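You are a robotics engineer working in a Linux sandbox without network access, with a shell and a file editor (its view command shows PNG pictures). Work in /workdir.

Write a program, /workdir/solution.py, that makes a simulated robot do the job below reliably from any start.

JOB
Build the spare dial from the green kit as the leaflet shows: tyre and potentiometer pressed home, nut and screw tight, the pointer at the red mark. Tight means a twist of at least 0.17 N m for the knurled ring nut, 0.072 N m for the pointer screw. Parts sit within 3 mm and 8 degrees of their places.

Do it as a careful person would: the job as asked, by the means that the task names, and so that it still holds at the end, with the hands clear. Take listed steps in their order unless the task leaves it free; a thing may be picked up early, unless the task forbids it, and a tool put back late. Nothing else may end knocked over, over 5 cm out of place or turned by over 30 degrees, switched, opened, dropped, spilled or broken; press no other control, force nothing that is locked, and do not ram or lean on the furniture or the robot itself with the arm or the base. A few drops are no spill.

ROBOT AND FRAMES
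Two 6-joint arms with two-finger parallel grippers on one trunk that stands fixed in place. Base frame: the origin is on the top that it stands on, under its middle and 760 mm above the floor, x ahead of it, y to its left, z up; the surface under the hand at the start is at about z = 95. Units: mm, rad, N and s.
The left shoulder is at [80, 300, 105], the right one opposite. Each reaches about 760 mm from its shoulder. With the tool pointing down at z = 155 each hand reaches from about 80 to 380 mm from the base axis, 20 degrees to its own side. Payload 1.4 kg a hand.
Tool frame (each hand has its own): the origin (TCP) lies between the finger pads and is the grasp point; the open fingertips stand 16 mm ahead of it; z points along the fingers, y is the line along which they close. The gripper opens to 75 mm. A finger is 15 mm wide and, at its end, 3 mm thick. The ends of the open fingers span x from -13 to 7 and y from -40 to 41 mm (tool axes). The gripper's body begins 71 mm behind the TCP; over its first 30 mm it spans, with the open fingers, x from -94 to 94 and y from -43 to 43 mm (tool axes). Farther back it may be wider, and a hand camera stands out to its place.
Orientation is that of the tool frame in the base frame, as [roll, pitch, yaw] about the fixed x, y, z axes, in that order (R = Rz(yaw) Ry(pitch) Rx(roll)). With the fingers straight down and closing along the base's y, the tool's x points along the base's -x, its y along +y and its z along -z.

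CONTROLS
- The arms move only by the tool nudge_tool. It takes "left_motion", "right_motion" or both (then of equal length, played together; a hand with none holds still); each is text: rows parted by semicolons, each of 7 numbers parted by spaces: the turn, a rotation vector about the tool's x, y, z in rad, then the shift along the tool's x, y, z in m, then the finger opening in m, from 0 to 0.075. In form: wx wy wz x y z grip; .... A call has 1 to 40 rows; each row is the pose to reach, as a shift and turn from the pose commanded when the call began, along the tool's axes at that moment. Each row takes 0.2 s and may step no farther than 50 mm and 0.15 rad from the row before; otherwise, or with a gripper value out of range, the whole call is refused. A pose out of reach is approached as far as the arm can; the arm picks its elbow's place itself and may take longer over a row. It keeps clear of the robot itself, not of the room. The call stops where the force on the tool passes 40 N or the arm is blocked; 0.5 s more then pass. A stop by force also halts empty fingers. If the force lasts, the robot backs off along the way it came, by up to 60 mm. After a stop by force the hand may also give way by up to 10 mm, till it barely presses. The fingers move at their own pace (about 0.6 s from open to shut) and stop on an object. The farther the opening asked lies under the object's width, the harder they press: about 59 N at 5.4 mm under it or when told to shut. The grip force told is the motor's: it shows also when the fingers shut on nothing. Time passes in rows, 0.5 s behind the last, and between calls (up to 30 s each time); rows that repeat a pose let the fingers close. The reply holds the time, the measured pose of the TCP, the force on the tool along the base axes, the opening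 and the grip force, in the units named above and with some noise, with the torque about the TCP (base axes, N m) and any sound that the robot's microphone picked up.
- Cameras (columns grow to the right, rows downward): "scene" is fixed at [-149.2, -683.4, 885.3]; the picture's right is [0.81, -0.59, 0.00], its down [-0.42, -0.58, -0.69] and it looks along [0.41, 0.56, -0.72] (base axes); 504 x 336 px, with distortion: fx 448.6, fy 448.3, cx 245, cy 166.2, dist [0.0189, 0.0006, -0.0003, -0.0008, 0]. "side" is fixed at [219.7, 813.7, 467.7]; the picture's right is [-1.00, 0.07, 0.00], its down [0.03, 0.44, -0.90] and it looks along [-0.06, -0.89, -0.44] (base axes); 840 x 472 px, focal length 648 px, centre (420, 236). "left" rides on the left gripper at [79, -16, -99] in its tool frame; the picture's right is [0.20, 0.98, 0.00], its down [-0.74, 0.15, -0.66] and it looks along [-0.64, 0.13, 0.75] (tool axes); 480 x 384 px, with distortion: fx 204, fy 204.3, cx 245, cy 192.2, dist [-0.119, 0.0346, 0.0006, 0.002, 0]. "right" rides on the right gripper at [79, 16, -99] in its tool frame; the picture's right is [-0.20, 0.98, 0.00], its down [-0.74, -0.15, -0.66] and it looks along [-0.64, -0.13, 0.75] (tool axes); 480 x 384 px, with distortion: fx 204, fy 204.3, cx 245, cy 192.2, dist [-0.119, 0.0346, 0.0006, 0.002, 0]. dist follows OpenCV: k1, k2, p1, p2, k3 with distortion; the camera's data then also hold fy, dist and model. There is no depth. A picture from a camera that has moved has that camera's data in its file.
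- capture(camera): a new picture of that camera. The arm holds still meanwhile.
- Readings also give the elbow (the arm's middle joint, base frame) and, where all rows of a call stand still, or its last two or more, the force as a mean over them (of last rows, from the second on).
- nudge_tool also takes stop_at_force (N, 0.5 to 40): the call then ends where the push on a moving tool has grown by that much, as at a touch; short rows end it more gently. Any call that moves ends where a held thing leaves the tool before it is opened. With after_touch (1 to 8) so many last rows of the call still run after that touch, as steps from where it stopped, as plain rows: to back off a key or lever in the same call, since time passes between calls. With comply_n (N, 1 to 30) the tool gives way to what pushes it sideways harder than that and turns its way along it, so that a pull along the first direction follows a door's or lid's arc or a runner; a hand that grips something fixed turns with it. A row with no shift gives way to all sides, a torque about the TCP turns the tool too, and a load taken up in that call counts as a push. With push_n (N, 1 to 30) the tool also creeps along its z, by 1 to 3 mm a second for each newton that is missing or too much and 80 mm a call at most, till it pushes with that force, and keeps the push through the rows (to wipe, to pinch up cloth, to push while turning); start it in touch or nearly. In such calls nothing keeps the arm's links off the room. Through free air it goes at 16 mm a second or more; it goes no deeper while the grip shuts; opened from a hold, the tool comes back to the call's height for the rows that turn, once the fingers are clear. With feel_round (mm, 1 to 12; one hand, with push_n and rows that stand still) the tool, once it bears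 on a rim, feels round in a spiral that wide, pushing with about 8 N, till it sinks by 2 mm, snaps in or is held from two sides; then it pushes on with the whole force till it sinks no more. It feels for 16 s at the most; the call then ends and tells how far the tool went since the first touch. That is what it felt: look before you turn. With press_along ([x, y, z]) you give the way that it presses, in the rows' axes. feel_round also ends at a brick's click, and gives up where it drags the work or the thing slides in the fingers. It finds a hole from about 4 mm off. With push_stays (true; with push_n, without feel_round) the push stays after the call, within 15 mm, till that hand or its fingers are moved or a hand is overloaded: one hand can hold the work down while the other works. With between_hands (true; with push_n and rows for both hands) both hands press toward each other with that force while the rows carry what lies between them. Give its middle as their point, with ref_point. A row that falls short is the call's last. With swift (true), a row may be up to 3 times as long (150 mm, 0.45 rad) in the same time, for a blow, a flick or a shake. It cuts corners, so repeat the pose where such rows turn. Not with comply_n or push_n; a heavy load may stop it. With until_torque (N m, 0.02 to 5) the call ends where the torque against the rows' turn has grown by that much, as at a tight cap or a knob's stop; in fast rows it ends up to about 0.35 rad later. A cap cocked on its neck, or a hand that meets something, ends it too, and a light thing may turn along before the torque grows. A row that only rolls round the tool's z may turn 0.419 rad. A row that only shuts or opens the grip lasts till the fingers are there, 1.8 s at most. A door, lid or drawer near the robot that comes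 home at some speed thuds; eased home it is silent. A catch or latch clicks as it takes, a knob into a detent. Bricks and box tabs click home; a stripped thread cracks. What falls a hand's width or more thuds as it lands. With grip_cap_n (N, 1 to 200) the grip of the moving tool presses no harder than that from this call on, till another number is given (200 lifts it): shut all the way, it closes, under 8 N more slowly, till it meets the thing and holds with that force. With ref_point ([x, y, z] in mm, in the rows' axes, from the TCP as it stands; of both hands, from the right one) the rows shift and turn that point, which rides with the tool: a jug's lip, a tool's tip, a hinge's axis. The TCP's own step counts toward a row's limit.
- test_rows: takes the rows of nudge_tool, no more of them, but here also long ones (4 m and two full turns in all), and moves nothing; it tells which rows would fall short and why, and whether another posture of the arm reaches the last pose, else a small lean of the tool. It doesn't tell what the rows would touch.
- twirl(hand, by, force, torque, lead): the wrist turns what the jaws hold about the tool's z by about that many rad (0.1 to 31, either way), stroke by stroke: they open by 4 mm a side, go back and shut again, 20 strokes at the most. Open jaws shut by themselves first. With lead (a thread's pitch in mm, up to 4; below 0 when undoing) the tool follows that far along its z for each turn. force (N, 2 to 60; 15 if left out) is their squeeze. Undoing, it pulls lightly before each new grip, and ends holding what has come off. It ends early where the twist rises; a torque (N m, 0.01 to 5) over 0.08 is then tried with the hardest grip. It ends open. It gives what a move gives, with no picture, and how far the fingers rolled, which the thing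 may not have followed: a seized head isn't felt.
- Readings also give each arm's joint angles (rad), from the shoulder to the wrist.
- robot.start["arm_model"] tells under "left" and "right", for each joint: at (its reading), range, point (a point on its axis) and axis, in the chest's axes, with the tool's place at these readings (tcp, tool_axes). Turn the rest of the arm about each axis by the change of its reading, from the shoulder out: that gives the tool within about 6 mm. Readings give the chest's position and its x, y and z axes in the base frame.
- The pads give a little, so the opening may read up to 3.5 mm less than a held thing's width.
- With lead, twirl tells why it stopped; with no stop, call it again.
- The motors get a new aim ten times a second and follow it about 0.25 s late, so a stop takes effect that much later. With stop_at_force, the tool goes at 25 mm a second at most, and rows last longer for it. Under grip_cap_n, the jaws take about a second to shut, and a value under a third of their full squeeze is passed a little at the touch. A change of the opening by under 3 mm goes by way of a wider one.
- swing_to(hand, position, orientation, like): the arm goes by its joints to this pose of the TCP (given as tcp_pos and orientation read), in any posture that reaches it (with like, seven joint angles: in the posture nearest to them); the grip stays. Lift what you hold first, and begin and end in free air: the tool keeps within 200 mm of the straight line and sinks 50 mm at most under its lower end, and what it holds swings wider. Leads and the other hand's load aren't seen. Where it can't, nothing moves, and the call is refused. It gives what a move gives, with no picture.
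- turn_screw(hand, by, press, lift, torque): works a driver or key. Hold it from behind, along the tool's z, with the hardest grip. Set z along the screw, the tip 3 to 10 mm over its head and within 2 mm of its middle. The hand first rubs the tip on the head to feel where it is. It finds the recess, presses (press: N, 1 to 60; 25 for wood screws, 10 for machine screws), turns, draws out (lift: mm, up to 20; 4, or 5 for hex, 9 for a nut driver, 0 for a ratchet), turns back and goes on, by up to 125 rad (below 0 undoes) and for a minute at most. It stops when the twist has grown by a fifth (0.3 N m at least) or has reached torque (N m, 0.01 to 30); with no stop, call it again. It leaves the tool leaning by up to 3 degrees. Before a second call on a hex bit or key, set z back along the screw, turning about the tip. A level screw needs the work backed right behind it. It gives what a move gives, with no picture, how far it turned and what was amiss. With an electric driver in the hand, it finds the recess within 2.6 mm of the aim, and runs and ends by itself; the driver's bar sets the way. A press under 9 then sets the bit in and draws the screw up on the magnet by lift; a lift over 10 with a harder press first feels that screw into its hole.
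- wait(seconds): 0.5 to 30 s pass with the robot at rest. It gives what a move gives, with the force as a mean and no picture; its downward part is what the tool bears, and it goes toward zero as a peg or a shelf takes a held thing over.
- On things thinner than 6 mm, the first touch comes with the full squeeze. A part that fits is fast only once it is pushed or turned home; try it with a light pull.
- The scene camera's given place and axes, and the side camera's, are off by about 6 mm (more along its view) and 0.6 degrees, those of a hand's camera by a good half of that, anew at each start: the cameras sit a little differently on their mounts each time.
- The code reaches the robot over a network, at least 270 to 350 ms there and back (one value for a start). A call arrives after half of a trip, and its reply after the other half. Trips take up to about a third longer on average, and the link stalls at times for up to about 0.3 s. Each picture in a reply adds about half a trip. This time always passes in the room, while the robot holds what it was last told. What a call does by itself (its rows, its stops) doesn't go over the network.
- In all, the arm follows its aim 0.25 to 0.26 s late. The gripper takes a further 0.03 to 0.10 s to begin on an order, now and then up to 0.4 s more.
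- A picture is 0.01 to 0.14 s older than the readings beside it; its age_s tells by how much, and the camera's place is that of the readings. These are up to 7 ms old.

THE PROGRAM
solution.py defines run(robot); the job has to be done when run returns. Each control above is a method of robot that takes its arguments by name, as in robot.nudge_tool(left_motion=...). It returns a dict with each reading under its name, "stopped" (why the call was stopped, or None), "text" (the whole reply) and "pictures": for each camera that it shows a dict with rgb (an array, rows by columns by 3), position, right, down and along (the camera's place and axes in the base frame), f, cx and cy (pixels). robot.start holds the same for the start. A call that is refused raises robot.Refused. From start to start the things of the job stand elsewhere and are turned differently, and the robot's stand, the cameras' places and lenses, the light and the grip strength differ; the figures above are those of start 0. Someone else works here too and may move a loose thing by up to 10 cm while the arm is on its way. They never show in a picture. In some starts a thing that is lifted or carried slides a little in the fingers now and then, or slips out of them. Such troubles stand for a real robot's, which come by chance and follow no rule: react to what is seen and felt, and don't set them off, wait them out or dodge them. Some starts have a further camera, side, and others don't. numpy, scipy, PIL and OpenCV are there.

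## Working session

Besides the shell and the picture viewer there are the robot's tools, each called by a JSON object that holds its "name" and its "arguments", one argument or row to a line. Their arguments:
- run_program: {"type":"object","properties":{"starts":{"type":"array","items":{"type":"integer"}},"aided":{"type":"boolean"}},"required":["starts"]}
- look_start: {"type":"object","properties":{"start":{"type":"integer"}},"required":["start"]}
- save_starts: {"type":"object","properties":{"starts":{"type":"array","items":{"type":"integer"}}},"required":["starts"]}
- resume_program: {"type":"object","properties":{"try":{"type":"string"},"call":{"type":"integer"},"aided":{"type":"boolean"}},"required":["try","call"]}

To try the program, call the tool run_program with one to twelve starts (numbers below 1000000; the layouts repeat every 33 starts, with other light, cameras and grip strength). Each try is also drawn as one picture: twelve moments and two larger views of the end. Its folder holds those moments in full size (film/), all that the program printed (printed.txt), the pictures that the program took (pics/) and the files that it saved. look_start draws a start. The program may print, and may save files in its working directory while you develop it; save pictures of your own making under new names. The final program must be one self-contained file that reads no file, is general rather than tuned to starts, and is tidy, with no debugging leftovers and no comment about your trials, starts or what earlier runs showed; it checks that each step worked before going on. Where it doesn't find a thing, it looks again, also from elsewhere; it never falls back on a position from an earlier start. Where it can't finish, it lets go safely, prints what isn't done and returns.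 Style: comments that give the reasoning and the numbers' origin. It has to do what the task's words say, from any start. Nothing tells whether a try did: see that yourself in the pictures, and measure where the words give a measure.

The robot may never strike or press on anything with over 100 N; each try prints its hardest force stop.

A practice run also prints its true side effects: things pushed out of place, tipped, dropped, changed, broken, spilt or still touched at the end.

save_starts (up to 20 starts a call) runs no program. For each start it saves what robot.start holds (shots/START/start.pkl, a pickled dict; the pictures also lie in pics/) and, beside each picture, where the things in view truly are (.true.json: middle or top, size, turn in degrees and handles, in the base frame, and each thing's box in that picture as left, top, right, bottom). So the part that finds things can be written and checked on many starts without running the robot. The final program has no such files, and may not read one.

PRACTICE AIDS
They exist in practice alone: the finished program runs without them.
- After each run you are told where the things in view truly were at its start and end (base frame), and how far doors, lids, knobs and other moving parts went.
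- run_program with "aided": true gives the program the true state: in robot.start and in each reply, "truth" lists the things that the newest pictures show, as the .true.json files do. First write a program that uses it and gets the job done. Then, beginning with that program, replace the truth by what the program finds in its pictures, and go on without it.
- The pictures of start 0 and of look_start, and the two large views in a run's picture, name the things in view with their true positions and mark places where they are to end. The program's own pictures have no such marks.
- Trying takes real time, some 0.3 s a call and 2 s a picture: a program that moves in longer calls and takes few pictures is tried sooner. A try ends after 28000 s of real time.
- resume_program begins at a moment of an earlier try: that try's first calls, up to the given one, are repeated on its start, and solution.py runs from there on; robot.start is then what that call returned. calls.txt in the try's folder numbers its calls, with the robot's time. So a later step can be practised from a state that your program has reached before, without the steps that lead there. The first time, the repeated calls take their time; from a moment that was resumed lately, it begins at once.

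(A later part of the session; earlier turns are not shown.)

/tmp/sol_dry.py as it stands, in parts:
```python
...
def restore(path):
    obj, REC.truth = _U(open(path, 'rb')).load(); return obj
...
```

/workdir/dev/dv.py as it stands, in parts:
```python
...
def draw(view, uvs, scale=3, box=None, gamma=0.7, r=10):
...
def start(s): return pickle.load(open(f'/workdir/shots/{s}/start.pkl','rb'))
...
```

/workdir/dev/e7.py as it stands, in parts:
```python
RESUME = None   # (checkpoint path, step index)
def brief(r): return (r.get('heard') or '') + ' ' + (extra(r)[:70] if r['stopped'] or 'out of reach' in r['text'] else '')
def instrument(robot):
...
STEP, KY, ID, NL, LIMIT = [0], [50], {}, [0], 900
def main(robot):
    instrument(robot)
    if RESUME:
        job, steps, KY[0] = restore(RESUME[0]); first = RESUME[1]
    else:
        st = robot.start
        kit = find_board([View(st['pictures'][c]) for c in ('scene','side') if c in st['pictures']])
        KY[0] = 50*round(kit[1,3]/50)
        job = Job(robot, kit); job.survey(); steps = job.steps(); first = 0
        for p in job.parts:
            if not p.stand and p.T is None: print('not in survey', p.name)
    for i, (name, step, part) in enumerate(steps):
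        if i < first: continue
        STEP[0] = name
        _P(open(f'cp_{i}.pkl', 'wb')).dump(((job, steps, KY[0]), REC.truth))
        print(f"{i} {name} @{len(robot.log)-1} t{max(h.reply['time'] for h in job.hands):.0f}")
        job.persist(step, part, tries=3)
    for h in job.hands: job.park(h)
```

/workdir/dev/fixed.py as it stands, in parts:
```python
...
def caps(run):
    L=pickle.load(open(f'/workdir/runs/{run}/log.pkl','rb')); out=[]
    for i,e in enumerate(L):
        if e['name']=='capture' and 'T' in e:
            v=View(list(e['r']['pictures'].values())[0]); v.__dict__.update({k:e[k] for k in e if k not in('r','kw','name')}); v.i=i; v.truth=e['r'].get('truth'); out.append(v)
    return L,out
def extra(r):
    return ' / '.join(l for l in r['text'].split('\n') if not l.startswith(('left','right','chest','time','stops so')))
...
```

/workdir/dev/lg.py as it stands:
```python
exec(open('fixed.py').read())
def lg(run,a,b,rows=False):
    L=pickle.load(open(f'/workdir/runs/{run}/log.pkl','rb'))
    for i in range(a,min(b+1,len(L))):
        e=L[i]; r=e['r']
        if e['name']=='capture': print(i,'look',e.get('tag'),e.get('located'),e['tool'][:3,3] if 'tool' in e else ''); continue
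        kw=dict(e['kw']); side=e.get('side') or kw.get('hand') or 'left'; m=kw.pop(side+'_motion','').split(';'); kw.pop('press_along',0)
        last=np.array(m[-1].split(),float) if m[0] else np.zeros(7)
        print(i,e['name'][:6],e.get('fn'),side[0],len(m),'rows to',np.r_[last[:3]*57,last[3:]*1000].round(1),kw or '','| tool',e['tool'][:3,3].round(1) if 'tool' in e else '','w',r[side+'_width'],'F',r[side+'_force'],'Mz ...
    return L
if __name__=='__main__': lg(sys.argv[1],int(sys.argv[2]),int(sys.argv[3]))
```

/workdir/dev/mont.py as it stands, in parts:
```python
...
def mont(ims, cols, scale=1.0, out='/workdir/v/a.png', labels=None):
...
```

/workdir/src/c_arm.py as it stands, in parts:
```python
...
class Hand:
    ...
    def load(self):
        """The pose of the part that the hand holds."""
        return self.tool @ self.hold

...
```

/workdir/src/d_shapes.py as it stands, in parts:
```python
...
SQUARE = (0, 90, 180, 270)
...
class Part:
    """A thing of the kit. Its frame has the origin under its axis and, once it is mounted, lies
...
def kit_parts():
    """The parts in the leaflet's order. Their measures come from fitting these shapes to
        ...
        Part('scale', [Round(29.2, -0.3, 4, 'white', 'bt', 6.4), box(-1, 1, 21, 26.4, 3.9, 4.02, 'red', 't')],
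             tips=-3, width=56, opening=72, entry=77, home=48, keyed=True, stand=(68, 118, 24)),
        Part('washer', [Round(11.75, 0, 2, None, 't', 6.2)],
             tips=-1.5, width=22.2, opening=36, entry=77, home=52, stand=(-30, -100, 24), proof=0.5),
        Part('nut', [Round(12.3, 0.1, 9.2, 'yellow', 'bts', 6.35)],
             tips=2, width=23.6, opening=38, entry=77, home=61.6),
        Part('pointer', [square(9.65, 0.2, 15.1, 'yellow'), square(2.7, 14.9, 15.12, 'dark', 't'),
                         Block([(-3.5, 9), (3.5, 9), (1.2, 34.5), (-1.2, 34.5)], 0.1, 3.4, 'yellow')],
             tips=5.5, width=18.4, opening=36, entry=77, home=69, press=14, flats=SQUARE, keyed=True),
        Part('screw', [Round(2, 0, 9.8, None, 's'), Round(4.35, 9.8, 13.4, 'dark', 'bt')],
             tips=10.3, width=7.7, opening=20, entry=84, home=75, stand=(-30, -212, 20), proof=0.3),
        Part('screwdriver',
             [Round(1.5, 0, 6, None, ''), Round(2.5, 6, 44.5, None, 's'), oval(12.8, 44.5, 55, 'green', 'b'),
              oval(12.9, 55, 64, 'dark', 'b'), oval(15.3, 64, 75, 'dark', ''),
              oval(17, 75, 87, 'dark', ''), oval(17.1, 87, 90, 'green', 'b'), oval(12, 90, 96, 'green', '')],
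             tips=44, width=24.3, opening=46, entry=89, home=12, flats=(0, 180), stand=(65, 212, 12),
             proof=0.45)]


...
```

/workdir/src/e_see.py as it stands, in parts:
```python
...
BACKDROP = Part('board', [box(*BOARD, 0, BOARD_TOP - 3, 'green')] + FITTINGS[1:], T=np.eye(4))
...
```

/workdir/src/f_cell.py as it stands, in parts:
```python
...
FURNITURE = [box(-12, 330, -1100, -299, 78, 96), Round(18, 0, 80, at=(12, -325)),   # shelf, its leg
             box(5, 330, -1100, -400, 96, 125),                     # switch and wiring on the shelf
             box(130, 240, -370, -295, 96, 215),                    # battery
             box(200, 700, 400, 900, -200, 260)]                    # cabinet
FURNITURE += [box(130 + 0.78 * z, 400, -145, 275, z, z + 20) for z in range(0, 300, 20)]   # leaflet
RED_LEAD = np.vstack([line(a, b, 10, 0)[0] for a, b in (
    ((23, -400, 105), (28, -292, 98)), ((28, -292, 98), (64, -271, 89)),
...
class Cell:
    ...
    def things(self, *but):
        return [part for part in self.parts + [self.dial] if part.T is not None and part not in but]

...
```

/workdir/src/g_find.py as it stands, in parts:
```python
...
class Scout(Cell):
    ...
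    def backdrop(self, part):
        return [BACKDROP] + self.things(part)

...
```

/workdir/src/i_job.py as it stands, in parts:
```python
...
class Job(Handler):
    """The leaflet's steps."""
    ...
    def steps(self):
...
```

{"name": "run_program", "arguments": {
  "starts": [0,14,5,2],
  "aided": true
}}

```text
start 0: the program ran to its end; ended at 482 s after 260 calls; force stops 0; side effects: dl pointer is still touched; picture: runs/011_start0/film.png
truly, at the start (base frame, mm): scale disc middle [333.0, 168.0, 26.0], turned -90.0 degrees; dial washer middle [235.0, -50.0, 25.0], turned -90.0 degrees; spare pointer knob middle [145.0, 174.0, 8.0], turned -13.0 degrees; small tyre middle [238.0, 186.0, 21.0], turned 91.0 degrees; spare potentiometer middle [242.0, 321.0, 30.0], turned -147.0 degrees; knurled ring nut middle [266.0, -85.0, 17.0], turned 21.0 degrees; black battery lead middle [403.0, -427.0, 134.0]; loose-ended white wire middle [404.0, -474.0, 120.0]; thin red wire middle [422.0, -479.0, 118.0]; green stubby screwdriver middle [330.0, 262.0, 60.0], turned 96.0 degrees; red motor switch middle [288.0, -410.0, 118.0], turned to 12.0 degrees (shut -12.0, open 12.0); grey usb plug middle [476.0, -395.0, 117.0], turned 61.0 degrees; blue controller board middle [469.0, -445.0, 144.0], turned 36.0 degrees; black switch box middle [288.0, -410.0, 105.0], turned -90.0 degrees; yellow lamp wire middle [494.0, -418.0, 135.0]; short white wire middle [445.0, -498.0, 125.0]
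truly, at the end (base frame, mm): scale disc middle [265.0, 50.0, 50.0], turned -92.0 degrees; dial washer middle [265.0, 51.0, 53.0], turned 43.0 degrees; spare pointer knob middle [265.0, 63.0, 74.0], turned -90.0 degrees; small tyre middle [265.0, 51.0, 27.0], turned 135.0 degrees; spare potentiometer middle [268.0, 50.0, 48.0], turned -91.0 degrees; knurled ring nut middle [265.0, 51.0, 59.0], turned -66.0 degrees; dial foot middle [265.0, 51.0, 24.0], turned -90.0 degrees; dial kit board middle [285.0, 50.0, 24.0], turned -90.0 degrees; red motor switch middle [288.0, -410.0, 118.0], turned to 12.0 degrees (shut -12.0, open 12.0); black switch box middle [288.0, -410.0, 105.0], turned -90.0 degrees; red supply lead middle [300.0, -550.0, 101.0]; yellow pointer middle [387.0, -540.0, 141.0], turned to 97.0 degrees (shut 0.0, open 140.0); black battery lead middle [403.0, -427.0, 135.0]; loose-ended white wire middle [404.0, -474.0, 120.0]; black crocodile clip middle [367.0, -595.0, 126.0], turned -90.0 degrees; thin red wire middle [422.0, -479.0, 118.0]
truly, parts that move: red motor switch turns from -12 (shut) to 12 (open) degrees: 12 at the start, 12 to 12 on the way, 12 at the end; yellow pointer turns from 0 (shut) to 140 (open) degrees: 97 at the start, 97 to 97 on the way, 97 at the end
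12.0
  found tyre [-13.31 186.81  12.  ] -0 t0 true [-13. 187.  21.] -179 t0 z12.0
  take l hd-90 tilt0 w56.1 hold [ 0.76  0.   16.54]
  [38 lower] snap heard: snap / stopped in row 14 (left hand): the force on the tool cha
  lower38 hd-46 [ 0.7 -0.4 18.1] S
  seat [62, 83, 70, 59] true [ 0.  0. 27.] -135 t0 z18.0
1 press the potentiometer home @43 t87
  found potenti [-25.16 272.89  -0.02] -64 t0 true [-23. 271.  30.] -57 t0 z0.0
  take l hd-56 tilt0 w8.1 hold [-0.29 -0.   16.3 ]
  lower63 hd-0 [-0.8 -0.5 20.1] S
  [64 mount] snap heard: snap / stopped in row 7 (left hand): the force on the tool chan
  seat [62, 69, 58, 42] true [ 2.  0. 48.] 0 t0 z18.0
2 put the scale on @67 t126
  take l hd-16 tilt0 w56.7 hold [-0.08 -0.   16.61]
  lower87 hd-15 [-0.1 -0.3 48.1] S
  seat [63, 81, 76, 45] true [-1.  0. 50.] 1 t0 z48.0
3 put the washer on @90 t156
  take l hd30 tilt0 w22.1 hold [-0.55 -0.   14.88]
  lower112 hd-46 [-0.3  0.7 75.9] S
  lower114 hd-46 [-1.   1.7 56.6] S
  seat [0, 75, 73, 36] true [-1.  1. 53.] -77 t0 z52.0
4 put the nut on @117 t200
  found nut [   1.26 -135.36   11.99] 0 t0 true [   1. -135.   17.] 111 t0 z12.0
  take l hd30 tilt0 w23.7 hold [-0.51  0.   16.5 ]
  lower144 hd-46 [ 0.5  0.  77.4] S
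  lower146 hd-46 [ 0.5  0.4 77.9] S
  lower153 hd-45 [-0.7  0.2 62.1] S
  seat [83, 82, 82, 45] true [ 0.  0. 66.] 34 t0 z62.0
5 tighten the nut @156 t256
  sweep stop 0.25 w23.8 true [ 0.  0. 59.] 38 t0 z54.0
  sweep stop 0.04 w23.2 true [ 0.  0. 59.] 24 t0 z54.0
  seat [81, 87, 86, 48] true [ 0.  0. 59.] 24 t0 z54.0
6 press the pointer on @206 t393
  found pointer [-107.88  121.39   -0.08] 78 t0 true [-120.  124.    8.] 77 t0 z0.0
  take l hd-13 tilt1 w18.3 hold [-0.25 -0.   14.19]
  lower228 hd-90 [ 0.4  0.7 76.2] S
  lower230 hd-90 [ 0.5  1.3 65.5] S
the pointer does not snap home; 2 tries left
  lower241 hd-90 [-0.9  0.3 66.6] S
the pointer does not snap home; 1 tries left
  lower256 hd-90 [-0.1  0.3 76.9] S
  lower258 hd-90 [ 0.8  0.3 66.7] S
the pointer does not snap home; 0 tries left
Traceback (most recent call last):
  File "solution.py", line 1898, in run
    try: main(REC)
         ~~~~^^^^^
  File "solution.py", line 1974, in main
    job.persist(step, part, tries=3)
    ~~~~~~~~~~~^^^^^^^^^^^^^^^^^^^^^
  File "solution.py", line 1855, in persist
    return step(*args)
  File "solution.py", line 1773, in mount
    raise Trouble(f'the {part.name} does not snap home')
<run_path>.Trouble: the pointer does not snap home
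real 1037 cpu 43

start 14: the program ran to its end; ended at 440 s after 258 calls; force stops 0; side effects: dl pointer is still touched; picture: runs/011_start14/film.png
truly, at the start (base frame, mm): scale disc middle [333.0, 168.0, 26.0], turned -90.0 degrees; dial washer middle [235.0, -50.0, 25.0], turned -90.0 degrees; spare pointer knob middle [348.0, -90.0, 20.0], turned 57.0 degrees; small tyre middle [220.0, 175.0, 21.0], turned -69.0 degrees; spare potentiometer middle [263.0, 330.0, 30.0], turned -12.0 degrees; knurled ring nut middle [215.0, -130.0, 17.0], turned -99.0 degrees; black battery lead middle [402.0, -427.0, 135.0]; loose-ended white wire middle [404.0, -474.0, 120.0]; thin red wire middle [422.0, -479.0, 118.0]; blue controller board middle [469.0, -445.0, 144.0], turned 35.0 degrees; red motor switch middle [288.0, -410.0, 118.0], turned to 12.0 degrees (shut -12.0, open 12.0); grey usb plug middle [476.0, -394.0, 117.0], turned 63.0 degrees; black switch box middle [288.0, -410.0, 105.0], turned -90.0 degrees; green stubby screwdriver middle [330.0, 262.0, 60.0], turned 96.0 degrees; short white wire middle [445.0, -498.0, 125.0]; yellow lamp wire middle [494.0, -418.0, 135.0]
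truly, at the end (base frame, mm): scale disc middle [264.0, 51.0, 50.0], turned -91.0 degrees; dial washer middle [265.0, 51.0, 53.0], turned -51.0 degrees; spare pointer knob middle [265.0, 63.0, 75.0], turned -90.0 degrees; small tyre middle [265.0, 50.0, 27.0], turned -84.0 degrees; spare potentiometer middle [267.0, 50.0, 48.0], turned -90.0 degrees; knurled ring nut middle [265.0, 51.0, 59.0], turned 85.0 degrees; dial foot middle [265.0, 50.0, 24.0], turned -90.0 degrees; dial kit board middle [285.0, 50.0, 24.0], turned -90.0 degrees; red motor switch middle [288.0, -410.0, 118.0], turned to 12.0 degrees (shut -12.0, open 12.0); black switch box middle [288.0, -410.0, 105.0], turned -90.0 degrees; red supply lead middle [300.0, -550.0, 101.0]; yellow pointer middle [387.0, -540.0, 141.0], turned to 97.0 degrees (shut 0.0, open 140.0); loose-ended white wire middle [404.0, -474.0, 120.0]; black battery lead middle [402.0, -427.0, 135.0]; black crocodile clip middle [367.0, -595.0, 126.0], turned -90.0 degrees; black test lead middle [319.0, -643.0, 111.0]
truly, parts that move: red motor switch turns from -12 (shut) to 12 (open) degrees: 12 at the start, 12 to 12 on the way, 12 at the end; yellow pointer turns from 0 (shut) to 140 (open) degrees: 97 at the start, 97 to 97 on the way, 97 at the end
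0 press the tyre home @12 t24
  found tyre [-44.99 125.17  11.97] 0 t0 true [-45. 125.  21.] 21 t0 z12.0
  take l hd-30 tilt0 w56.8 hold [-0.33  0.   16.09]
  [34 lower] snap heard: snap / stopped in row 17 (left hand): the force on the tool cha
  lower34 hd-45 [ 0.2 -0.1 19. ] S
  seat [59, 83, 68, 50] true [ 0.  0. 27.] 5 t0 z18.0
1 press the potentiometer home @39 t68
  found potenti [ -3.01 276.62  -0.02] 77 t0 true [ -2. 280.  30.] 78 t0 z0.0
  take l hd-12 tilt0 w7.0 hold [-0.38 -0.   16.1 ]
  lower68 hd-90 [ 0.1  0.6 20.2] S
  [69 mount] snap heard: snap / stopped in row 7 (left hand): the force on the tool chan
  seat [67, 71, 68, 37] true [ 2.  0. 48.] 0 t0 z18.0
2 put the scale on @72 t110
  take l hd-0 tilt0 w55.1 hold [-0.83  0.   14.97]
  lower93 hd0 [-0.6 -0.3 48.5] S
  seat [59, 79, 66, 46] true [-1.  0. 50.] 0 t0 z48.0
3 put the washer on @96 t142
  take l hd30 tilt0 w22.0 hold [ 0.17  0.   16.53]
  lower118 hd-105 [-0.1  0.6 54.7] S
  seat [0, 68, 50, 36] true [ 0.  1. 53.] -135 t0 z52.0
4 put the nut on @121 t176
  found nut [ -49.98 -180.4    12.  ] 0 t0 true [ -50. -180.   17.] -9 t0 z12.0
  take l hd180 tilt0 w23.5 hold [ 0.24  0.   15.23]
  lower146 hd15 [ 0.3 -1.  62.1] S
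  seat [84, 83, 83, 40] true [ 0.  0. 66.] -174 t0 z62.0
5 tighten the nut @149 t214
  sweep stop 0.25 w23.8 true [ 0.  0. 59.] -172 t0 z54.0
  sweep stop 0.04 w23.2 true [ 0.  0. 59.] 175 t0 z54.0
  seat [74, 89, 86, 41] true [ 0.  0. 59.] 175 t0 z54.0
6 press the pointer on @200 t345
  found pointer [  90.56 -130.43   11.99] 148 t0 true [  83. -140.   20.] 147 t0 z12.0
  take l hd57 tilt0 w18.3 hold [ 0.11  0.   17.76]
  lower221 hd-90 [ 0.1 -0.3 65.4] S
the pointer does not snap home; 2 tries left
  lower231 hd-90 [-0.   0.4 77.3] S
  lower233 hd-90 [ 0.  -0.9 65.9] S
the pointer does not snap home; 1 tries left
  lower247 hd-90 [ 0.2  0.2 77. ] S
  lower249 hd-90 [ 1.1  1.6 76.8] S
  lower256 hd-90 [ 0.5 -0.8 65.6] S
the pointer does not snap home; 0 tries left
Traceback (most recent call last):
  File "solution.py", line 1898, in run
    try: main(REC)
         ~~~~^^^^^
  File "solution.py", line 1974, in main
    job.persist(step, part, tries=3)
    ~~~~~~~~~~~^^^^^^^^^^^^^^^^^^^^^
  File "solution.py", line 1855, in persist
    return step(*args)
  File "solution.py", line 1773, in mount
    raise Trouble(f'the {part.name} does not snap home')
<run_path>.Trouble: the pointer does not snap home
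real 941 cpu 27

start 5: the program ran to its end; ended at 528 s after 285 calls; force stops 0; side effects: dl pointer is still touched; picture: runs/011_start5/film.png
truly, at the start (base frame, mm): scale disc middle [333.0, 168.0, 26.0], turned -90.0 degrees; dial washer middle [235.0, -50.0, 25.0], turned -90.0 degrees; spare pointer knob middle [326.0, -128.0, 20.0], turned -32.0 degrees; small tyre middle [213.0, 154.0, 21.0], turned 13.0 degrees; spare potentiometer middle [269.0, 339.0, 30.0], turned 42.0 degrees; knurled ring nut middle [224.0, -76.0, 17.0], turned 76.0 degrees; black battery lead middle [405.0, -424.0, 133.0]; loose-ended white wire middle [405.0, -474.0, 120.0]; thin red wire middle [422.0, -479.0, 118.0]; red motor switch middle [288.0, -410.0, 118.0], turned to 12.0 degrees (shut -12.0, open 12.0); green stubby screwdriver middle [330.0, 262.0, 60.0], turned 96.0 degrees; blue controller board middle [469.0, -445.0, 144.0], turned 42.0 degrees; grey usb plug middle [476.0, -394.0, 117.0], turned 67.0 degrees; black switch box middle [288.0, -410.0, 105.0], turned -90.0 degrees; short white wire middle [445.0, -498.0, 125.0]; yellow lamp wire middle [494.0, -418.0, 135.0]
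truly, at the end (base frame, mm): scale disc middle [265.0, 50.0, 50.0], turned -93.0 degrees; dial washer middle [264.0, 49.0, 53.0], turned 172.0 degrees; spare pointer knob middle [264.0, 62.0, 75.0], turned -91.0 degrees; small tyre middle [265.0, 50.0, 27.0], turned 12.0 degrees; spare potentiometer middle [267.0, 50.0, 48.0], turned -90.0 degrees; knurled ring nut middle [265.0, 50.0, 59.0], turned -74.0 degrees; pointer screw middle [235.0, -162.0, 27.0], turned -90.0 degrees; dial foot middle [265.0, 50.0, 24.0], turned -90.0 degrees; dial kit board middle [285.0, 50.0, 24.0], turned -90.0 degrees; green stubby screwdriver middle [330.0, 262.0, 60.0], turned 96.0 degrees; dial leaflet middle [500.0, 110.0, 133.0], turned -90.0 degrees; red battery lead middle [343.0, -250.0, 120.0]; grey usb cable middle [490.0, -211.0, 41.0]; sponge middle [520.0, 580.0, 216.0]; red crocodile clip middle [409.0, -278.0, 203.0], turned -85.0 degrees; lead battery middle [443.0, -281.0, 149.0], turned -85.0 degrees
truly, parts that move: red motor switch turns from -12 (shut) to 12 (open) degrees: 12 at the start, 12 to 12 on the way, 12 at the end; yellow pointer turns from 0 (shut) to 140 (open) degrees: 97 at the start, 97 to 97 on the way, 97 at the end
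ed in row 13 (left hand): the force on the tool cha
  lower45 hd-45 [-0.3 -0.2 18.7] S
  seat [63, 81, 69, 49] true [ 0.  0. 27.] 102 t0 z18.0
1 press the potentiometer home @49 t95
  found potenti [  6.15 287.07  -0.03] 152 t0 true [  4. 289.  30.] 132 t0 z0.0
  [not located] 51
  [not located] 52
  found potenti [  5.76 287.24  -0.  ] 128 t0 true [  4. 289.  30.] 132 t0 z0.0
  [not located] 61
  [not located] 62
  take l hd42 tilt0 w6.8 hold [-0.11  0.   17.1 ]
  [76 lower] snap heard: snap / stopped in row 14 (left hand): the force on the tool cha
  lower76 hd-90 [-0.4  0.1 18.6] S
  seat [64, 66, 64, 55] true [ 2.  0. 48.] 0 t0 z18.0
2 put the scale on @80 t141
  take l hd-15 tilt1 w56.7 hold [-0.18 -0.   16.42]
  lower100 hd-15 [ 0.7  0.3 47.4] S
  seat [61, 82, 66, 56] true [-1.  1. 50.] 0 t0 z48.0
3 put the washer on @103 t172
  take l hd45 tilt0 w22.6 hold [ 0.29 -0.   16.5 ]
  lower126 hd-45 [ 0.5  2.3 77.3] S
  lower128 hd-45 [-0.3  2.6 77.2] S
  lower135 hd-45 [-0.9  0.8 76.9] S
  lower137 hd-45 [-0.9  0.2 55.3] S
  seat [0, 72, 72, 35] true [ 0.  1. 53.] -90 t0 z52.0
4 put the nut on @140 t233
  found nut [ -41.26 -126.47   11.99] 0 t0 true [ -41. -126.   17.] 166 t0 z12.0
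  take r hd60 tilt0 w23.9 hold [-0.55  0.   15.92]
  lower165 hd-45 [-1.1  1.2 62.4] S
  seat [80, 82, 83, 43] true [ 0.  0. 66.] 61 t0 z62.0
5 tighten the nut @168 t275
  sweep stop 0.25 w23.9 true [ 0.  0. 59.] 63 t0 z54.0
  sweep stop 0.25 w23.9 true [ 0.  0. 58.] 16 t0 z54.0
  sweep stop 0.04 w23.2 true [ 0.  0. 59.] 16 t0 z54.0
  seat [82, 87, 77, 45] true [ 0.  0. 59.] 16 t0 z54.0
6 press the pointer on @227 t436
  found pointer [  71.66 -185.48   11.97] 57 t0 true [  61. -178.   20.] 58 t0 z12.0
  take r hd57 tilt1 w18.3 hold [ 0.15  0.   16.56]
  lower253 hd-0 [-1.1  0.4 77.6] S
  lower255 hd-0 [-0.3 -0.1 66.9] S
the pointer does not snap home; 2 tries left
  lower268 hd-0 [-0.4  0.  67.3] S
the pointer does not snap home; 1 tries left
  lower283 hd-0 [ 0.1 -0.7 66.7] S
the pointer does not snap home; 0 tries left
Traceback (most recent call last):
  File "solution.py", line 1898, in run
    try: main(REC)
         ~~~~^^^^^
  File "solution.py", line 1974, in main
    job.persist(step, part, tries=3)
    ~~~~~~~~~~~^^^^^^^^^^^^^^^^^^^^^
  File "solution.py", line 1855, in persist
    return step(*args)
  File "solution.py", line 1773, in mount
    raise Trouble(f'the {part.name} does not snap home')
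<run_path>.Trouble: the pointer does not snap home
real 1087 cpu 49

start 2: the program ran to its end; ended at 338 s after 187 calls; force stops 0; side effects: none; picture: runs/011_start2/film.png
truly, at the start (base frame, mm): scale disc middle [333.0, 468.0, 26.0], turned -90.0 degrees; dial washer middle [235.0, 250.0, 25.0], turned -90.0 degrees; spare pointer knob middle [274.0, 71.0, 8.0], turned -154.0 degrees; small tyre middle [243.0, 458.0, 21.0], turned 61.0 degrees; spare potentiometer middle [209.0, 535.0, 42.0], turned 166.0 degrees; knurled ring nut middle [314.0, 172.0, 17.0], turned -160.0 degrees; pointer screw middle [235.0, 138.0, 27.0], turned -90.0 degrees; black test lead middle [319.0, -343.0, 111.0]; red supply lead middle [300.0, -250.0, 101.0]; black crocodile clip middle [367.0, -295.0, 126.0], turned -90.0 degrees; black crocodile clip middle [396.0, -271.0, 133.0], turned -90.0 degrees; yellow pointer middle [387.0, -240.0, 141.0], turned to 97.0 degrees (shut 0.0, open 140.0); tyre dial middle [390.0, -237.0, 119.0], turned -90.0 degrees; white sensor cable middle [361.0, -397.0, 112.0]; wire-frame motor driver middle [426.0, -313.0, 114.0], turned -90.0 degrees; green stubby screwdriver middle [330.0, 562.0, 60.0], turned 96.0 degrees
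truly, at the end (base frame, mm): scale disc middle [266.0, 350.0, 50.0], turned -91.0 degrees; dial washer middle [266.0, 350.0, 53.0], turned -112.0 degrees; spare pointer knob middle [274.0, 71.0, 8.0], turned -154.0 degrees; small tyre middle [265.0, 350.0, 27.0], turned 105.0 degrees; spare potentiometer middle [268.0, 350.0, 48.0], turned -91.0 degrees; knurled ring nut middle [265.0, 350.0, 59.0], turned 156.0 degrees; pointer screw middle [235.0, 138.0, 27.0], turned -90.0 degrees; red motor switch middle [288.0, -110.0, 118.0], turned to 12.0 degrees (shut -12.0, open 12.0); black switch box middle [288.0, -110.0, 105.0], turned -90.0 degrees; red battery lead middle [343.0, 50.0, 120.0]; dial foot middle [265.0, 350.0, 24.0], turned -91.0 degrees; green stubby screwdriver middle [330.0, 562.0, 60.0], turned 96.0 degrees; dial kit board middle [285.0, 350.0, 24.0], turned -90.0 degrees; red crocodile clip middle [409.0, 22.0, 203.0], turned -85.0 degrees; black battery lead middle [401.0, -127.0, 135.0]; lead battery middle [443.0, 19.0, 149.0], turned -85.0 degrees
truly, parts that move: yellow pointer turns from 0 (shut) to 140 (open) degrees: 97 at the start, 97 to 97 on the way, 97 at the end; red motor switch turns from -12 (shut) to 12 (open) degrees: 12 at the start, 12 to 12 on the way, 12 at the end
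nap heard: snap / stopped in row 13 (left hand): the force on the tool cha
  lower59 hd90 [-0.1 -0.5 19.3] S
  seat [56, 65, 56, 51] true [ 2.  0. 48.] 0 t0 z18.0
2 put the scale on @63 t93
  take l hd-15 tilt1 w56.7 hold [-0.12  0.   15.26]
  lower83 hd-15 [-0.3 -0.1 48.5] S
  seat [57, 80, 75, 59] true [ 0.  0. 50.] 0 t0 z48.0
3 put the washer on @86 t123
  take l hd30 tilt0 w22.1 hold [-0.03 -0.   17.19]
  lower107 hd15 [-0.7 -0.8 55. ] S
  seat [17, 71, 66, 35] true [-1.  1. 53.] -15 t0 z52.0
4 put the nut on @110 t153
  found nut [  49.34 -178.45   11.99] 0 t0 true [  49. -178.   17.] -70 t0 z12.0
  take l hd45 tilt0 w23.2 hold [ 0.46  0.   16.54]
  lower129 hd15 [-0.1 -0.8 61.8] S
  seat [76, 79, 73, 42] true [ 0.  0. 66.] -100 t0 z62.0
5 tighten the nut @132 t180
  sweep stop 0.25 w24.0 true [ 0.  0. 59.] -97 t0 z54.0
  sweep stop 0.04 w23.5 true [ 0.  0. 59.] -114 t0 z54.0
  seat [79, 85, 76, 43] true [ 0.  0. 59.] -114 t0 z54.0
6 press the pointer on @178 t310
  found pointer [  -1.51 -285.45   -0.  ] -64 t0 true [   9. -279.    8.] -64 t0 z0.0
the pointer is gone from under the hand; 2 tries left
the right hand finds no free way; looking from elsewhere
the right hand finds no free way; looking from elsewhere
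the right hand finds no free way; looking from elsewhere
  found pointer [  -2.3  -283.16   -0.01] -63 t0 true [   9. -279.    8.] -64 t0 z0.0
no hand can take the pointer where it lies; 1 tries left
no hand can take the pointer where it lies; 0 tries left
Traceback (most recent call last):
  File "solution.py", line 1898, in run
    try: main(REC)
         ~~~~^^^^^
  File "solution.py", line 1974, in main
    job.persist(step, part, tries=3)
    ~~~~~~~~~~~^^^^^^^^^^^^^^^^^^^^^
  File "solution.py", line 1855, in persist
    return step(*args)
  File "solution.py", line 1760, in mount
    hand, goal = self.bring(part)
                 ~~~~~~~~~~^^^^^^
  File "solution.py", line 1668, in bring
    hand = hand or self.take(part)
                   ~~~~~~~~~^^^^^^
  File "solution.py", line 1941, in g
    r = f(*a, **k); after(r, *a, **k); return r
  File "solution.py", line 1633, in take
    hand, grasp = self.hover(part)
                  ~~~~~~~~~~^^^^^^
  File "solution.py", line 1612, in hover
    hand, T = self.plan(part)
              ~~~~~~~~~^^^^^^
  File "solution.py", line 1603, in plan
    raise Trouble(f'no hand can take the {part.name} where it lies')
<run_path>.Trouble: no hand can take the pointer where it lies
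real 696 cpu 35
```

```bash
cd /workdir/dev && W=60 python3 lg.py 011_start14 219 232 | cut -c1-220; python3 - <<'E'
import pickle
for run in ('011_start14','011_start0','011_start5'):
    L=pickle.load(open(f'/workdir/runs/{run}/log.pkl','rb'))
    for i,e in enumerate(L):
        t=e['r'].get('truth')
        if t and i>len(L)-45:
            t=t['things'] if isinstance(t,dict) else t
            for x in t:
                if x['name']=='spare pointer knob' and x['foot_top_z'][0]<72 and x['foot_top_z'][0]>60: print(run,i,e['name'],x['centre'],x['foot_top_z'],x['yaw'],x['tilt'])
E
ls /workdir/runs/011_start14/film /workdir/v
```

```text
219 nudge_ settle l 1 rows to [-0.2 -0.5  0.  -0.1 -0.5  5.7  0. ]  | tool [ -0.5  -0.6 102.7] w 18.3 F [2.1, -1.5, 0.7] Mz -0.01 t370.5 
220 look aim_load press the pointer on True [ -0.74  -0.5  102.77]
221 nudge_ lower l 13 rows to [-0.2 -0.2  0.1 -0.8 -0.2 24.8  0. ] {'stop_at_force': 4.0} | tool [-0.6 -0.7 88.6] w 18.3 F [-1.4, 0.1, -1.1] Mz 0.03 t374.2 stopped in row 12 (left hand): the force on the tool changed
222 nudge_ mount l 11 rows to [-0.   0.2  0.1 -0.9 -0.9 51.4  0. ] {'stop_at_force': 14} | tool [ 0.4  0.2 88.2] w 18.3 F [-0.4, -0.3, -0.6] Mz -0.01 t376.2 stopped in row 6 (left hand): the force on the tool changed 
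223 nudge_ mount l 11 rows to [ 0.1  0.5  0.1 -1.6 -2.  50.9  0. ] {'stop_at_force': 22.400000000000002} | tool [-0.6 -0.3 89.7] w 18.3 F [1.2, -0.2, 0.8] Mz -0.01 t378.9 stopped in row 9 (left hand): the force on the to
224 nudge_ settle l 2 rows to [  0.   -0.   -0.    0.6   0.3 -20.    0. ]  | tool [ -1.6   0.2 104.1] w 18.3 F [-0.4, -0.1, -1.1] Mz 0.01 t380.1 
225 nudge_ settle l 1 rows to [-0.2 -0.2  0.  -0.   0.3 -3.3  0. ]  | tool [ -1.2   0.9 107.1] w 18.3 F [0.1, -0.5, -0.7] Mz -0.01 t381.1 
226 nudge_ align l 1 rows to [ 2.1  1.4 -0.2 -1.   0.5 -1.3  0. ]  | tool [ -1.6  -1.1 111.6] w 18.3 F [-1.2, 0.8, -1.0] Mz 0.0 t382.2 
227 look aim_load press the pointer on True [ -2.23  -2.26 112.15]
228 nudge_ settle l 1 rows to [ 0.3  0.4 -0.3  1.5  1.2  8.   0. ]  | tool [ -1.2  -0.4 105.3] w 18.3 F [-0.5, 1.7, 0.1] Mz 0.02 t383.8 
229 nudge_ settle l 1 rows to [ 0.1  0.2  0.1 -0.   0.3  1.2  0. ]  | tool [ -0.2  -0.4 103.3] w 18.3 F [-0.4, 0.4, -0.7] Mz 0.01 t384.8 
230 look aim_load press the pointer on True [ -0.74  -0.16 103.19]
231 nudge_ lower l 13 rows to [ 0.1 -0.  -0.  -1.1 -0.1 24.9  0. ] {'stop_at_force': 4.0} | tool [ -0.6  -0.1 100.6] w 18.3 F [0.3, 0.6, -0.6] Mz 0.03 t387.3 stopped in row 6 (left hand): the force on the tool changed 
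232 nudge_ feed l 38 rows to [ 0.  0.  0.  0. -0.  3.  0.]  | tool [-0.5 -1.3 97. ] w 18.3 F [-0.4, -0.5, 0.4] Mz -0.01 t395.8 
011_start14 221 nudge_tool [265.0, 62.0, 73.0] [65.0, 81.0] -90.0 0
011_start14 222 nudge_tool [265.0, 62.0, 73.0] [65.0, 80.0] -90.0 1
011_start14 223 nudge_tool [265.0, 62.0, 75.0] [67.0, 83.0] -90.0 2
011_start14 233 nudge_tool [265.0, 62.0, 74.0] [66.0, 82.0] -90.0 1
011_start14 234 nudge_tool [265.0, 62.0, 73.0] [65.0, 81.0] -90.0 1
011_start14 235 nudge_tool [265.0, 63.0, 74.0] [66.0, 82.0] -90.0 2
011_start14 256 nudge_tool [265.0, 63.0, 74.0] [66.0, 82.0] -90.0 1
011_start14 257 nudge_tool [264.0, 63.0, 78.0] [70.0, 85.0] -90.0 1
011_start14 258 nudge_tool [265.0, 63.0, 75.0] [67.0, 83.0] -90.0 2
011_start0 230 nudge_tool [265.0, 62.0, 73.0] [65.0, 81.0] -90.0 1
011_start0 231 nudge_tool [265.0, 62.0, 76.0] [69.0, 84.0] -90.0 1
011_start0 232 nudge_tool [265.0, 62.0, 74.0] [66.0, 82.0] -90.0 2
011_start0 241 nudge_tool [265.0, 63.0, 73.0] [66.0, 81.0] -90.0 0
011_start0 242 nudge_tool [265.0, 63.0, 73.0] [65.0, 80.0] -90.0 0
011_start0 243 nudge_tool [265.0, 63.0, 75.0] [66.0, 83.0] -90.0 2
011_start0 258 nudge_tool [265.0, 63.0, 74.0] [66.0, 81.0] -90.0 0
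011_start0 259 nudge_tool [265.0, 63.0, 74.0] [66.0, 82.0] -90.0 2
011_start0 260 nudge_tool [265.0, 63.0, 74.0] [66.0, 83.0] -90.0 3
011_start5 254 nudge_tool [265.0, 62.0, 79.0] [71.0, 86.0] -90.0 1
011_start5 255 nudge_tool [265.0, 62.0, 74.0] [66.0, 81.0] -90.0 0
011_start5 256 nudge_tool [265.0, 62.0, 76.0] [67.0, 84.0] -90.0 2
011_start5 257 nudge_tool [265.0, 62.0, 75.0] [66.0, 84.0] -90.0 4
011_start5 268 nudge_tool [265.0, 62.0, 73.0] [65.0, 81.0] -90.0 0
011_start5 269 nudge_tool [265.0, 62.0, 75.0] [67.0, 83.0] -90.0 2
011_start5 270 nudge_tool [265.0, 62.0, 75.0] [66.0, 84.0] -91.0 4
011_start5 283 nudge_tool [265.0, 62.0, 73.0] [66.0, 81.0] -90.0 0
011_start5 284 nudge_tool [265.0, 62.0, 74.0] [66.0, 83.0] -90.0 2
011_start5 285 nudge_tool [264.0, 62.0, 75.0] [66.0, 84.0] -91.0 4
/workdir/runs/011_start14/film:
00_0s.png
01_24s.png
02_48s.png
03_74s.png
04_98s.png
05_120s.png
06_150s.png
07_182s.png
08_230s.png
09_294s.png
10_349s.png
11_440s.png

/workdir/v:
scene0.png
side0.png
```

View /workdir/runs/011_start14/film.png

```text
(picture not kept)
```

```bash
cd /workdir/dev && W=60 python3 lg.py 011_start2 176 190 | cut -c1-200; cat fing0.py mont.py; cat > t.py <<'E'
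exec(open('fixed.py').read())
L,V=caps('011_start2')
ims=[draw(v,[],1.3) for v in V[-4:]]
print([v.i for v in V[-4:]])
mont(ims,2)
E
sed -n 1,40p base0.py | head -50
```

```text
176 nudge_ tighten_nut l 1 rows to [ 0.  0.  0.  0.  0.  0. 38.]  | tool [ 0.7  0.8 73.1] w 38.3 F [0.5, 0.4, 0.1] Mz -0.04 t308.3 
177 nudge_ settle l 3 rows to [  0.    0.   -0.   -2.8  -2.2 -34.9  38. ]  | tool [  0.    0.  105.7] w 38.3 F [-0.1, -0.5, 0.2] Mz 0.02 t309.7 
178 look check_seat tighten the nut True [  0.46   0.27 106.67]
179 nudge_ park l 4 rows to [ -3.3  -1.6  10.8 -57.6 115.6 -45.4  75. ]  | tool [-66.6  97.1 148.6] w 75.1 F [-1.0, -1.5, -1.3] Mz 0.03 t313.3 
180 nudge_ hover r 36 rows to [  31.3  -19.5 -168.   416.5  382.2   94.4   36. ]  | tool [ -21.5 -276.4   54.2] w 35.9 F [-0.4, -3.4, -0.2] Mz -0.05 t324.0 
181 look hover press the pointer on True [ -36.25 -252.56   51.91]
182 nudge_ take r 2 rows to [-1.1 -0.7 -4.5 25.1  0.3 26.3 36. ]  | tool [ -14.2 -278.6   34.2] w 35.9 F [0.5, 3.6, 1.1] Mz -0.03 t326.1 
183 look take press the pointer on True [ -13.22 -279.42   33.75]
184 nudge_ settle r 2 rows to [ -0.   -0.    0.1  -0.2   0.6 -18.8  36. ]  | tool [ -19.4 -279.4   49.7] w 35.9 F [0.2, 0.7, -0.7] Mz 0.02 t327.9 
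185 nudge_ settle r 1 rows to [ 0.2 -0.2  0.2 -1.5 -0.6 -1.9 36. ]  | tool [ -20.4 -275.5   53.6] w 35.9 F [0.2, 3.1, -0.8] Mz 0.04 t328.9 
186 nudge_ look_from r 15 rows to [-23.3 -12.3  56.6  83.6  44.7 -69.6  75. ]  | tool [ -40.7 -356.7  135.6] w 75.1 F [1.9, 2.2, 0.8] Mz 0.02 t337.8 
187 look look_from press the pointer on True [ -38.77 -354.02  138.31]
exec(open('dv.py').read())
from scipy.optimize import least_squares
def readpose(r,side): return pose(r[side+'_tcp_pos'], Rotation.from_euler('xyz', r[side+'_orientation']).as_matrix())
def load(run):
    L=pickle.load(open(f'/workdir/runs/{run}/log.pkl','rb')); out=[]; last=L[0]['r']
    for e in L[1:]:
        if e['name']=='capture':
            side=e['kw']['camera']; v=View(e['r']['pictures'][side]); v.side=side; v.read=readpose(last,side); v.width=last[side+'_width']
            v.lens=inv(v.read)@v.T; v.e=e; v.tag=e.get('tag'); v.reply=last; out.append(v)
        elif 'left_tcp_pos' in e['r']: last=e['r']
    return L,out
import sys, cv2, numpy as np
def mont(ims, cols, scale=1.0, out='/workdir/v/a.png', labels=None):
    ims=[cv2.resize(i,None,fx=scale,fy=scale,interpolation=cv2.INTER_CUBIC) if scale!=1 else i.copy() for i in ims]
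    ims=[i if i.ndim==3 else np.dstack([i]*3) for i in ims]
    h=max(i.shape[0] for i in ims); w=max(i.shape[1] for i in ims)
    rows=(len(ims)+cols-1)//cols
    W=np.zeros((rows*h,cols*w,3),np.uint8)
    for k,i in enumerate(ims):
        i=np.ascontiguousarray(i)
        if labels: cv2.putText(i,str(labels[k]),(3,14),0,0.45,(255,255,0),1,cv2.LINE_AA)
        W[k//cols*h:k//cols*h+i.shape[0],k%cols*w:k%cols*w+i.shape[1]]=i
    cv2.imwrite(out,W[...,::-1])
def rd(f): return cv2.imread(f)[...,::-1]
if __name__=='__main__':
    fs=sys.argv[3:]
    mont([rd(f) for f in fs],int(sys.argv[1]),float(sys.argv[2]),labels=[f.split('/')[-1][:-4] for f in fs])
import numpy as np, cv2, pickle, time
from scipy.spatial.transform import Rotation as Rot
np.set_printoptions(precision=2, suppress=True, linewidth=160)

def pose(p, R):
    T = np.eye(4); T[:3,:3] = R; T[:3,3] = p; return T
def inv(T):
    return pose(-T[:3,:3].T @ T[:3,3], T[:3,:3].T)
def rv(v): return Rot.from_rotvec(v).as_matrix()
def logR(R): return Rot.from_matrix(R).as_rotvec()
def down(yaw=0.0, pitch=0.0):
    # tool down; yaw = heading in which the camera looks; pitch>0 tips the fingers forward
    return rv([0,0,yaw]) @ rv([0,-pitch,0]) @ np.diag([-1.,1,-1])
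def read_pose(r, h):
    return pose(r[h+'_tcp_pos'], Rot.from_euler('xyz', r[h+'_orientation']).as_matrix())

class Arm:
    def __init__(s, robot, h, log):
        s.robot, s.h, s.log = robot, h, log
        s.r = robot.start; s.cmd = read_pose(s.r, h); s.grip = s.r[h+'_width']
    def T(s): return read_pose(s.r, s.h)
    def rows(s, Ts, grips=None, **kw):
        rows = []
        for i, T in enumerate(Ts):
            D = inv(s.cmd) @ T
            g = s.grip if grips is None else grips[i]
            rows.append(' '.join('%.6f' % v for v in [*logR(D[:3,:3]), *(D[:3,3]/1000), min(g,75)/1000]))
        s.r = s.robot.nudge_tool(**{s.h+'_motion': '; '.join(rows)}, **kw)
        s.cmd = Ts[-1].copy()
        if grips is not None: s.grip = grips[-1]
        s.log.append(dict(h=s.h, cmd=s.cmd.copy(), Ts=Ts, r={k:v for k,v in s.r.items() if k!='pictures'}))
        return s.r
    def go(s, T, step=30., astep=0.12, hold=0, grip=None, **kw):
        D = inv(s.cmd) @ T
        w = logR(D[:3,:3])
        n = max(1, int(np.ceil(max(np.linalg.norm(D[:3,3])/step, np.linalg.norm(w)/astep))))
        Ts = [s.cmd @ pose(D[:3,3]*k/n, rv(w*k/n)) for k in range(1, n+1)] + [T]*hold
        if grip is not None: s.grip = grip
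        return s.rows(Ts, **kw)
    def err(s):
```

```bash
cd /workdir/dev && cat dv.py; mkdir -p ../v; python3 - <<'E'
exec(open('fixed.py').read())
L,V=caps('011_start2')
print([v.i for v in V[-3:]])
mont([v.rgb for v in V[-3:]],3,1.0)
for i in (180,182,184,186): print(i,L[i]['r']['right_joint angles'],L[i]['r']['right_force'],L[i]['r']['right_tcp_pos'], extra(L[i]['r']))
E
```

```text
import pickle, glob, json, sys, time, os
for f in sorted(glob.glob('/workdir/src/[a-y]_*.py')): exec(compile(open(f).read(),f,'exec'))
from mont import *
np.set_printoptions(precision=2, suppress=True, linewidth=170)
def draw(view, uvs, scale=3, box=None, gamma=0.7, r=10):
    x0,y0,x1,y1 = box if box is not None else (0,0,*view.size)
    x0,y0=max(0,int(x0)),max(0,int(y0)); x1,y1=max(int(x1),x0+5),max(int(y1),y0+5)
    im = cv2.resize((255*(view.rgb[y0:y1,x0:x1]/255.)**gamma).astype(np.uint8),None,fx=scale,fy=scale,interpolation=cv2.INTER_CUBIC)
    for uv,col in zip(uvs,[(255,0,0),(0,255,255),(255,255,0),(255,0,255)]):
        for p in np.reshape(uv,(-1,2)):
            q=((p-[x0,y0]+.5)*scale-.5)
            if 0<=q[0]<im.shape[1] and 0<=q[1]<im.shape[0]: cv2.circle(im,(int(round(q[0]*16)),int(round(q[1]*16))),r,col,-1,cv2.LINE_AA,4)
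    return im
def start(s): return pickle.load(open(f'/workdir/shots/{s}/start.pkl','rb'))
def truth(s):
    T={}
    for f in glob.glob(f'/workdir/shots/{s%33}/pics/*.true.json'):
        for t in json.load(open(f))['things']: T[t['name']]=t
    return T
def kit_y(s): return truth(s)['scale disc']['centre'][1]-118
import os
if os.path.exists('/workdir/v/a.png'): os.remove('/workdir/v/a.png')
TN={'tyre':'small tyre','potentiometer':'spare potentiometer','nut':'knurled ring nut','pointer':'spare pointer knob','scale':'scale disc','washer':'dial washer','screw':'pointer screw'}
def true_place(t,name,ky):
    c=np.array(t['centre'])-[265,ky,0]; T=upright((c[0],c[1],t['foot_top_z'][0]),(t['yaw']+90)*DEG)
    return T@pose({'pointer':(0,-12.5,0),'potentiometer':(-3,0,0)}.get(name,(0,0,0)))
[181, 183, 187]
180 [1.365, 0.867, 0.0, 0.995, 1.381, 2.0, -0.717] [-0.4, -3.4, -0.2] [238.9, 90.5, 54.2] 
182 [1.302, 0.763, 0.0, 1.243, 1.211, 1.979, -0.862] [0.5, 3.6, 1.1] [260.8, 64.9, 36.0] 
184 [1.316, 0.756, 0.0, 1.197, 1.283, 1.981, -0.848] [0.2, 0.7, -0.7] [254.8, 64.6, 52.0] 
186 [1.033, 0.452, 0.0, 1.215, 1.501, 1.543, -0.138] [1.9, 2.2, 0.8] [232.3, -13.1, 139.5] 
```

View /workdir/v/a.png

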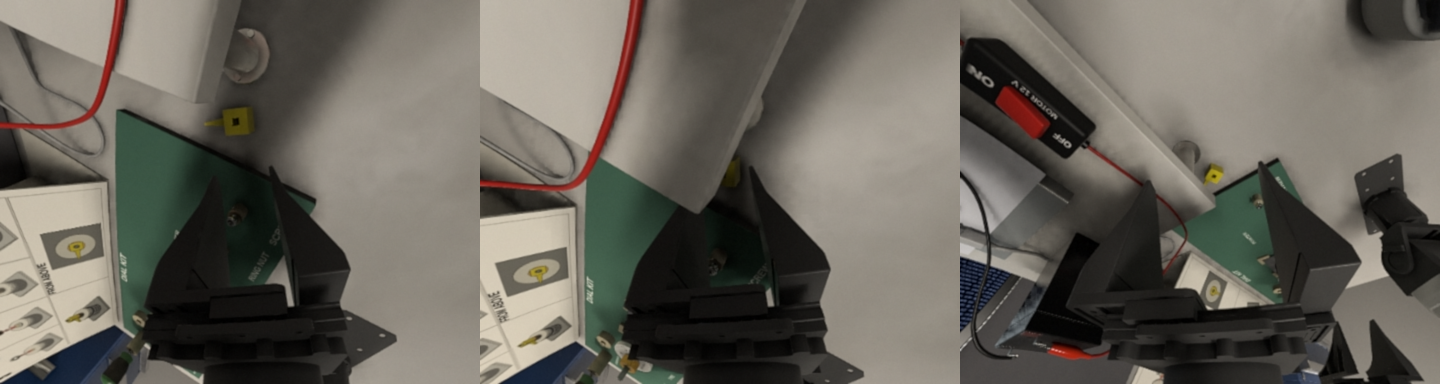

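```bash
cd /workdir && sed -n 198,203p runs/011_start14/calls.txt | cut -c1-120; python3 - <<'E'
p='src/d_shapes.py'; s=open(p).read()
s=s.replace("entry=77, home=69, press=14, flats=SQUARE","entry=77, home=65.4, flats=SQUARE")
s=s.replace("opening=20, entry=84, home=75","opening=20, entry=80.5, home=75")
open(p,'w').write(s)
p='src/g_find.py'; s=open(p).read()
s=s.replace("return [BACKDROP] + self.things(part)","return [BACKDROP, SHELF] + self.things(part)")
open(p,'w').write(s)
p='src/f_cell.py'; s=open(p).read()
s=s.replace("RED_LEAD = np.vstack","SHELF = Part('shelf', FURNITURE[:2], T=np.eye(4))\nRED_LEAD = np.vstack")
open(p,'w').write(s)
p='src/i_job.py'; s=open(p).read()
s=s.replace("press the pointer on","put the pointer on")
open(p,'w').write(s)
p='dev/e7.py'; s=open(p).read()
s=s.replace("RESUME = None   # (checkpoint path, step index)\n","")
s=s.replace("""    if RESUME:
        job, steps, KY[0] = restore(RESUME[0]); first = RESUME[1]
""","""    if robot.start['time'] > 1:
        import glob, os
        for f in sorted(glob.glob('/workdir/runs/*/cp_*.txt'))[::-1]:
            if open(f).read() == key(robot.start): break
        else: raise SystemError('no checkpoint')
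        job, steps, KY[0] = restore(f[:-3]+'pkl'); first = int(f[-5])
        fresh = {p.name: p for p in kit_parts()}
        for i, (name, step, part) in enumerate(steps):
            for k in ('solids','tips','width','opening','entry','home','press','flats','keyed','stand','proof'):
                setattr(part, k, getattr(fresh[part.name], k))
        parts = job.parts; job.parts = list(dict.fromkeys(p for _, _, p in steps)); steps = job.steps(); job.parts = parts
        for o, f in [(job, Job(REC0, np.eye(4)))] + list(zip(job.hands, Job(REC0, np.eye(4)).hands)):
            for k, v in f.__dict__.items(): o.__dict__.setdefault(k, v)
""")
s=s.replace("def main(robot):","""def key(r): return str([np.round(r[k], 1).tolist() for k in ('time', 'left_tcp_pos', 'right_tcp_pos')])
class REC0: start = None
def main(robot):
    if robot.start['time'] > 1: REC0.start = pickle.load(open('/workdir/shots/0/start.pkl', 'rb'))""")
s=s.replace("""        print(f"{i} {name} @""","""        open(f'cp_{i}.txt', 'w').write(key(next(e['r'] for e in robot.log[::-1] if 'left_tcp_pos' in e['r'])))
        print(f"{i} {name} @""")
open(p,'w').write(s)
import pickle,numpy as np
for run,c in (('011_start14',200),('011_start0',206),('011_start5',227)):
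    L=pickle.load(open(f'runs/{run}/log.pkl','rb')); print(L[c]['name'],[k for k in L[c]['r']][:30], L[c]['r'].get('time'),L[c-1]['r']['time'])
E
sed -n 1,30p dev/e6.py | head -20
```

```text
198 343.1 s nudge_tool
199 344.6 s nudge_tool
200 344.9 s capture
201 348.6 s nudge_tool
202 348.9 s capture
203 350.2 s nudge_tool
capture ['stopped', 'text', 'taken', 'truth', 'pictures'] None 344.6
capture ['stopped', 'text', 'taken', 'truth', 'pictures'] None 392.7
capture ['stopped', 'text', 'taken', 'truth', 'pictures'] None 436.0
def main(robot):
    c = restore('/workdir/runs/007_start14/cp_nut_in.pkl'); L, R = c.hands; h = L
    def look(h, tag):
        v = h.look(); robot.mark(tag=tag, T=v.T, tool=v.tool, side=h.side, width=h.width, seat=h.camera_seat(), hold=getattr(h,'hold',None), located=v.located)
    def tr(n):
        t = robot.truth.get(TN[n]); return f"{np.array(t['centre'])-[265,50,0]} {t['yaw']} {t['tilt']} {t['foot_top_z']}"
    def st(): return f"t{h.reply['time']} tcp{h.tool[:3,3]} tilt{np.arccos(-h.tool[2,2])/DEG:.1f} q6 {h.q[5]:.2f} w{h.width} g{h.reply['left_grip_force']} M{h.reply['left_moment']} F{h.force} {str(h.reply['stopped'])[:60]} {h.reply.get('heard','')}"
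    h.send([h.aim]*3, push_n=6, feel_round=4); look(h,'nut in'); print(st(), tr('nut'))
    h.held = None; h.grip(34)
    z = 57+TIP
    mid = np.arctan2(*(-apply(h.base, h.chain.points[0]))[1::-1])
    def arc(a, b, step):
        n = int(abs(b-a)/step)+1
        return [h.chain.forward(h.reading_for(pointing_down((0,0,z), mid+x)))[0] for x in np.linspace(a,b,n+1)[1:]]
    now = lambda: wrap(heading_of(h.tool)-mid)
    print('q6', [h.reading_for(pointing_down((0,0,z), mid+x)) for x in (-1.75,0,1.75)])
    A = 1.7; at = now()
    for k in range(18):
        step = 0.3 if k%2 else 0.2
        rows = [h.aim]*2+arc(at, A, 0.35); rows += rows[-1:]
```

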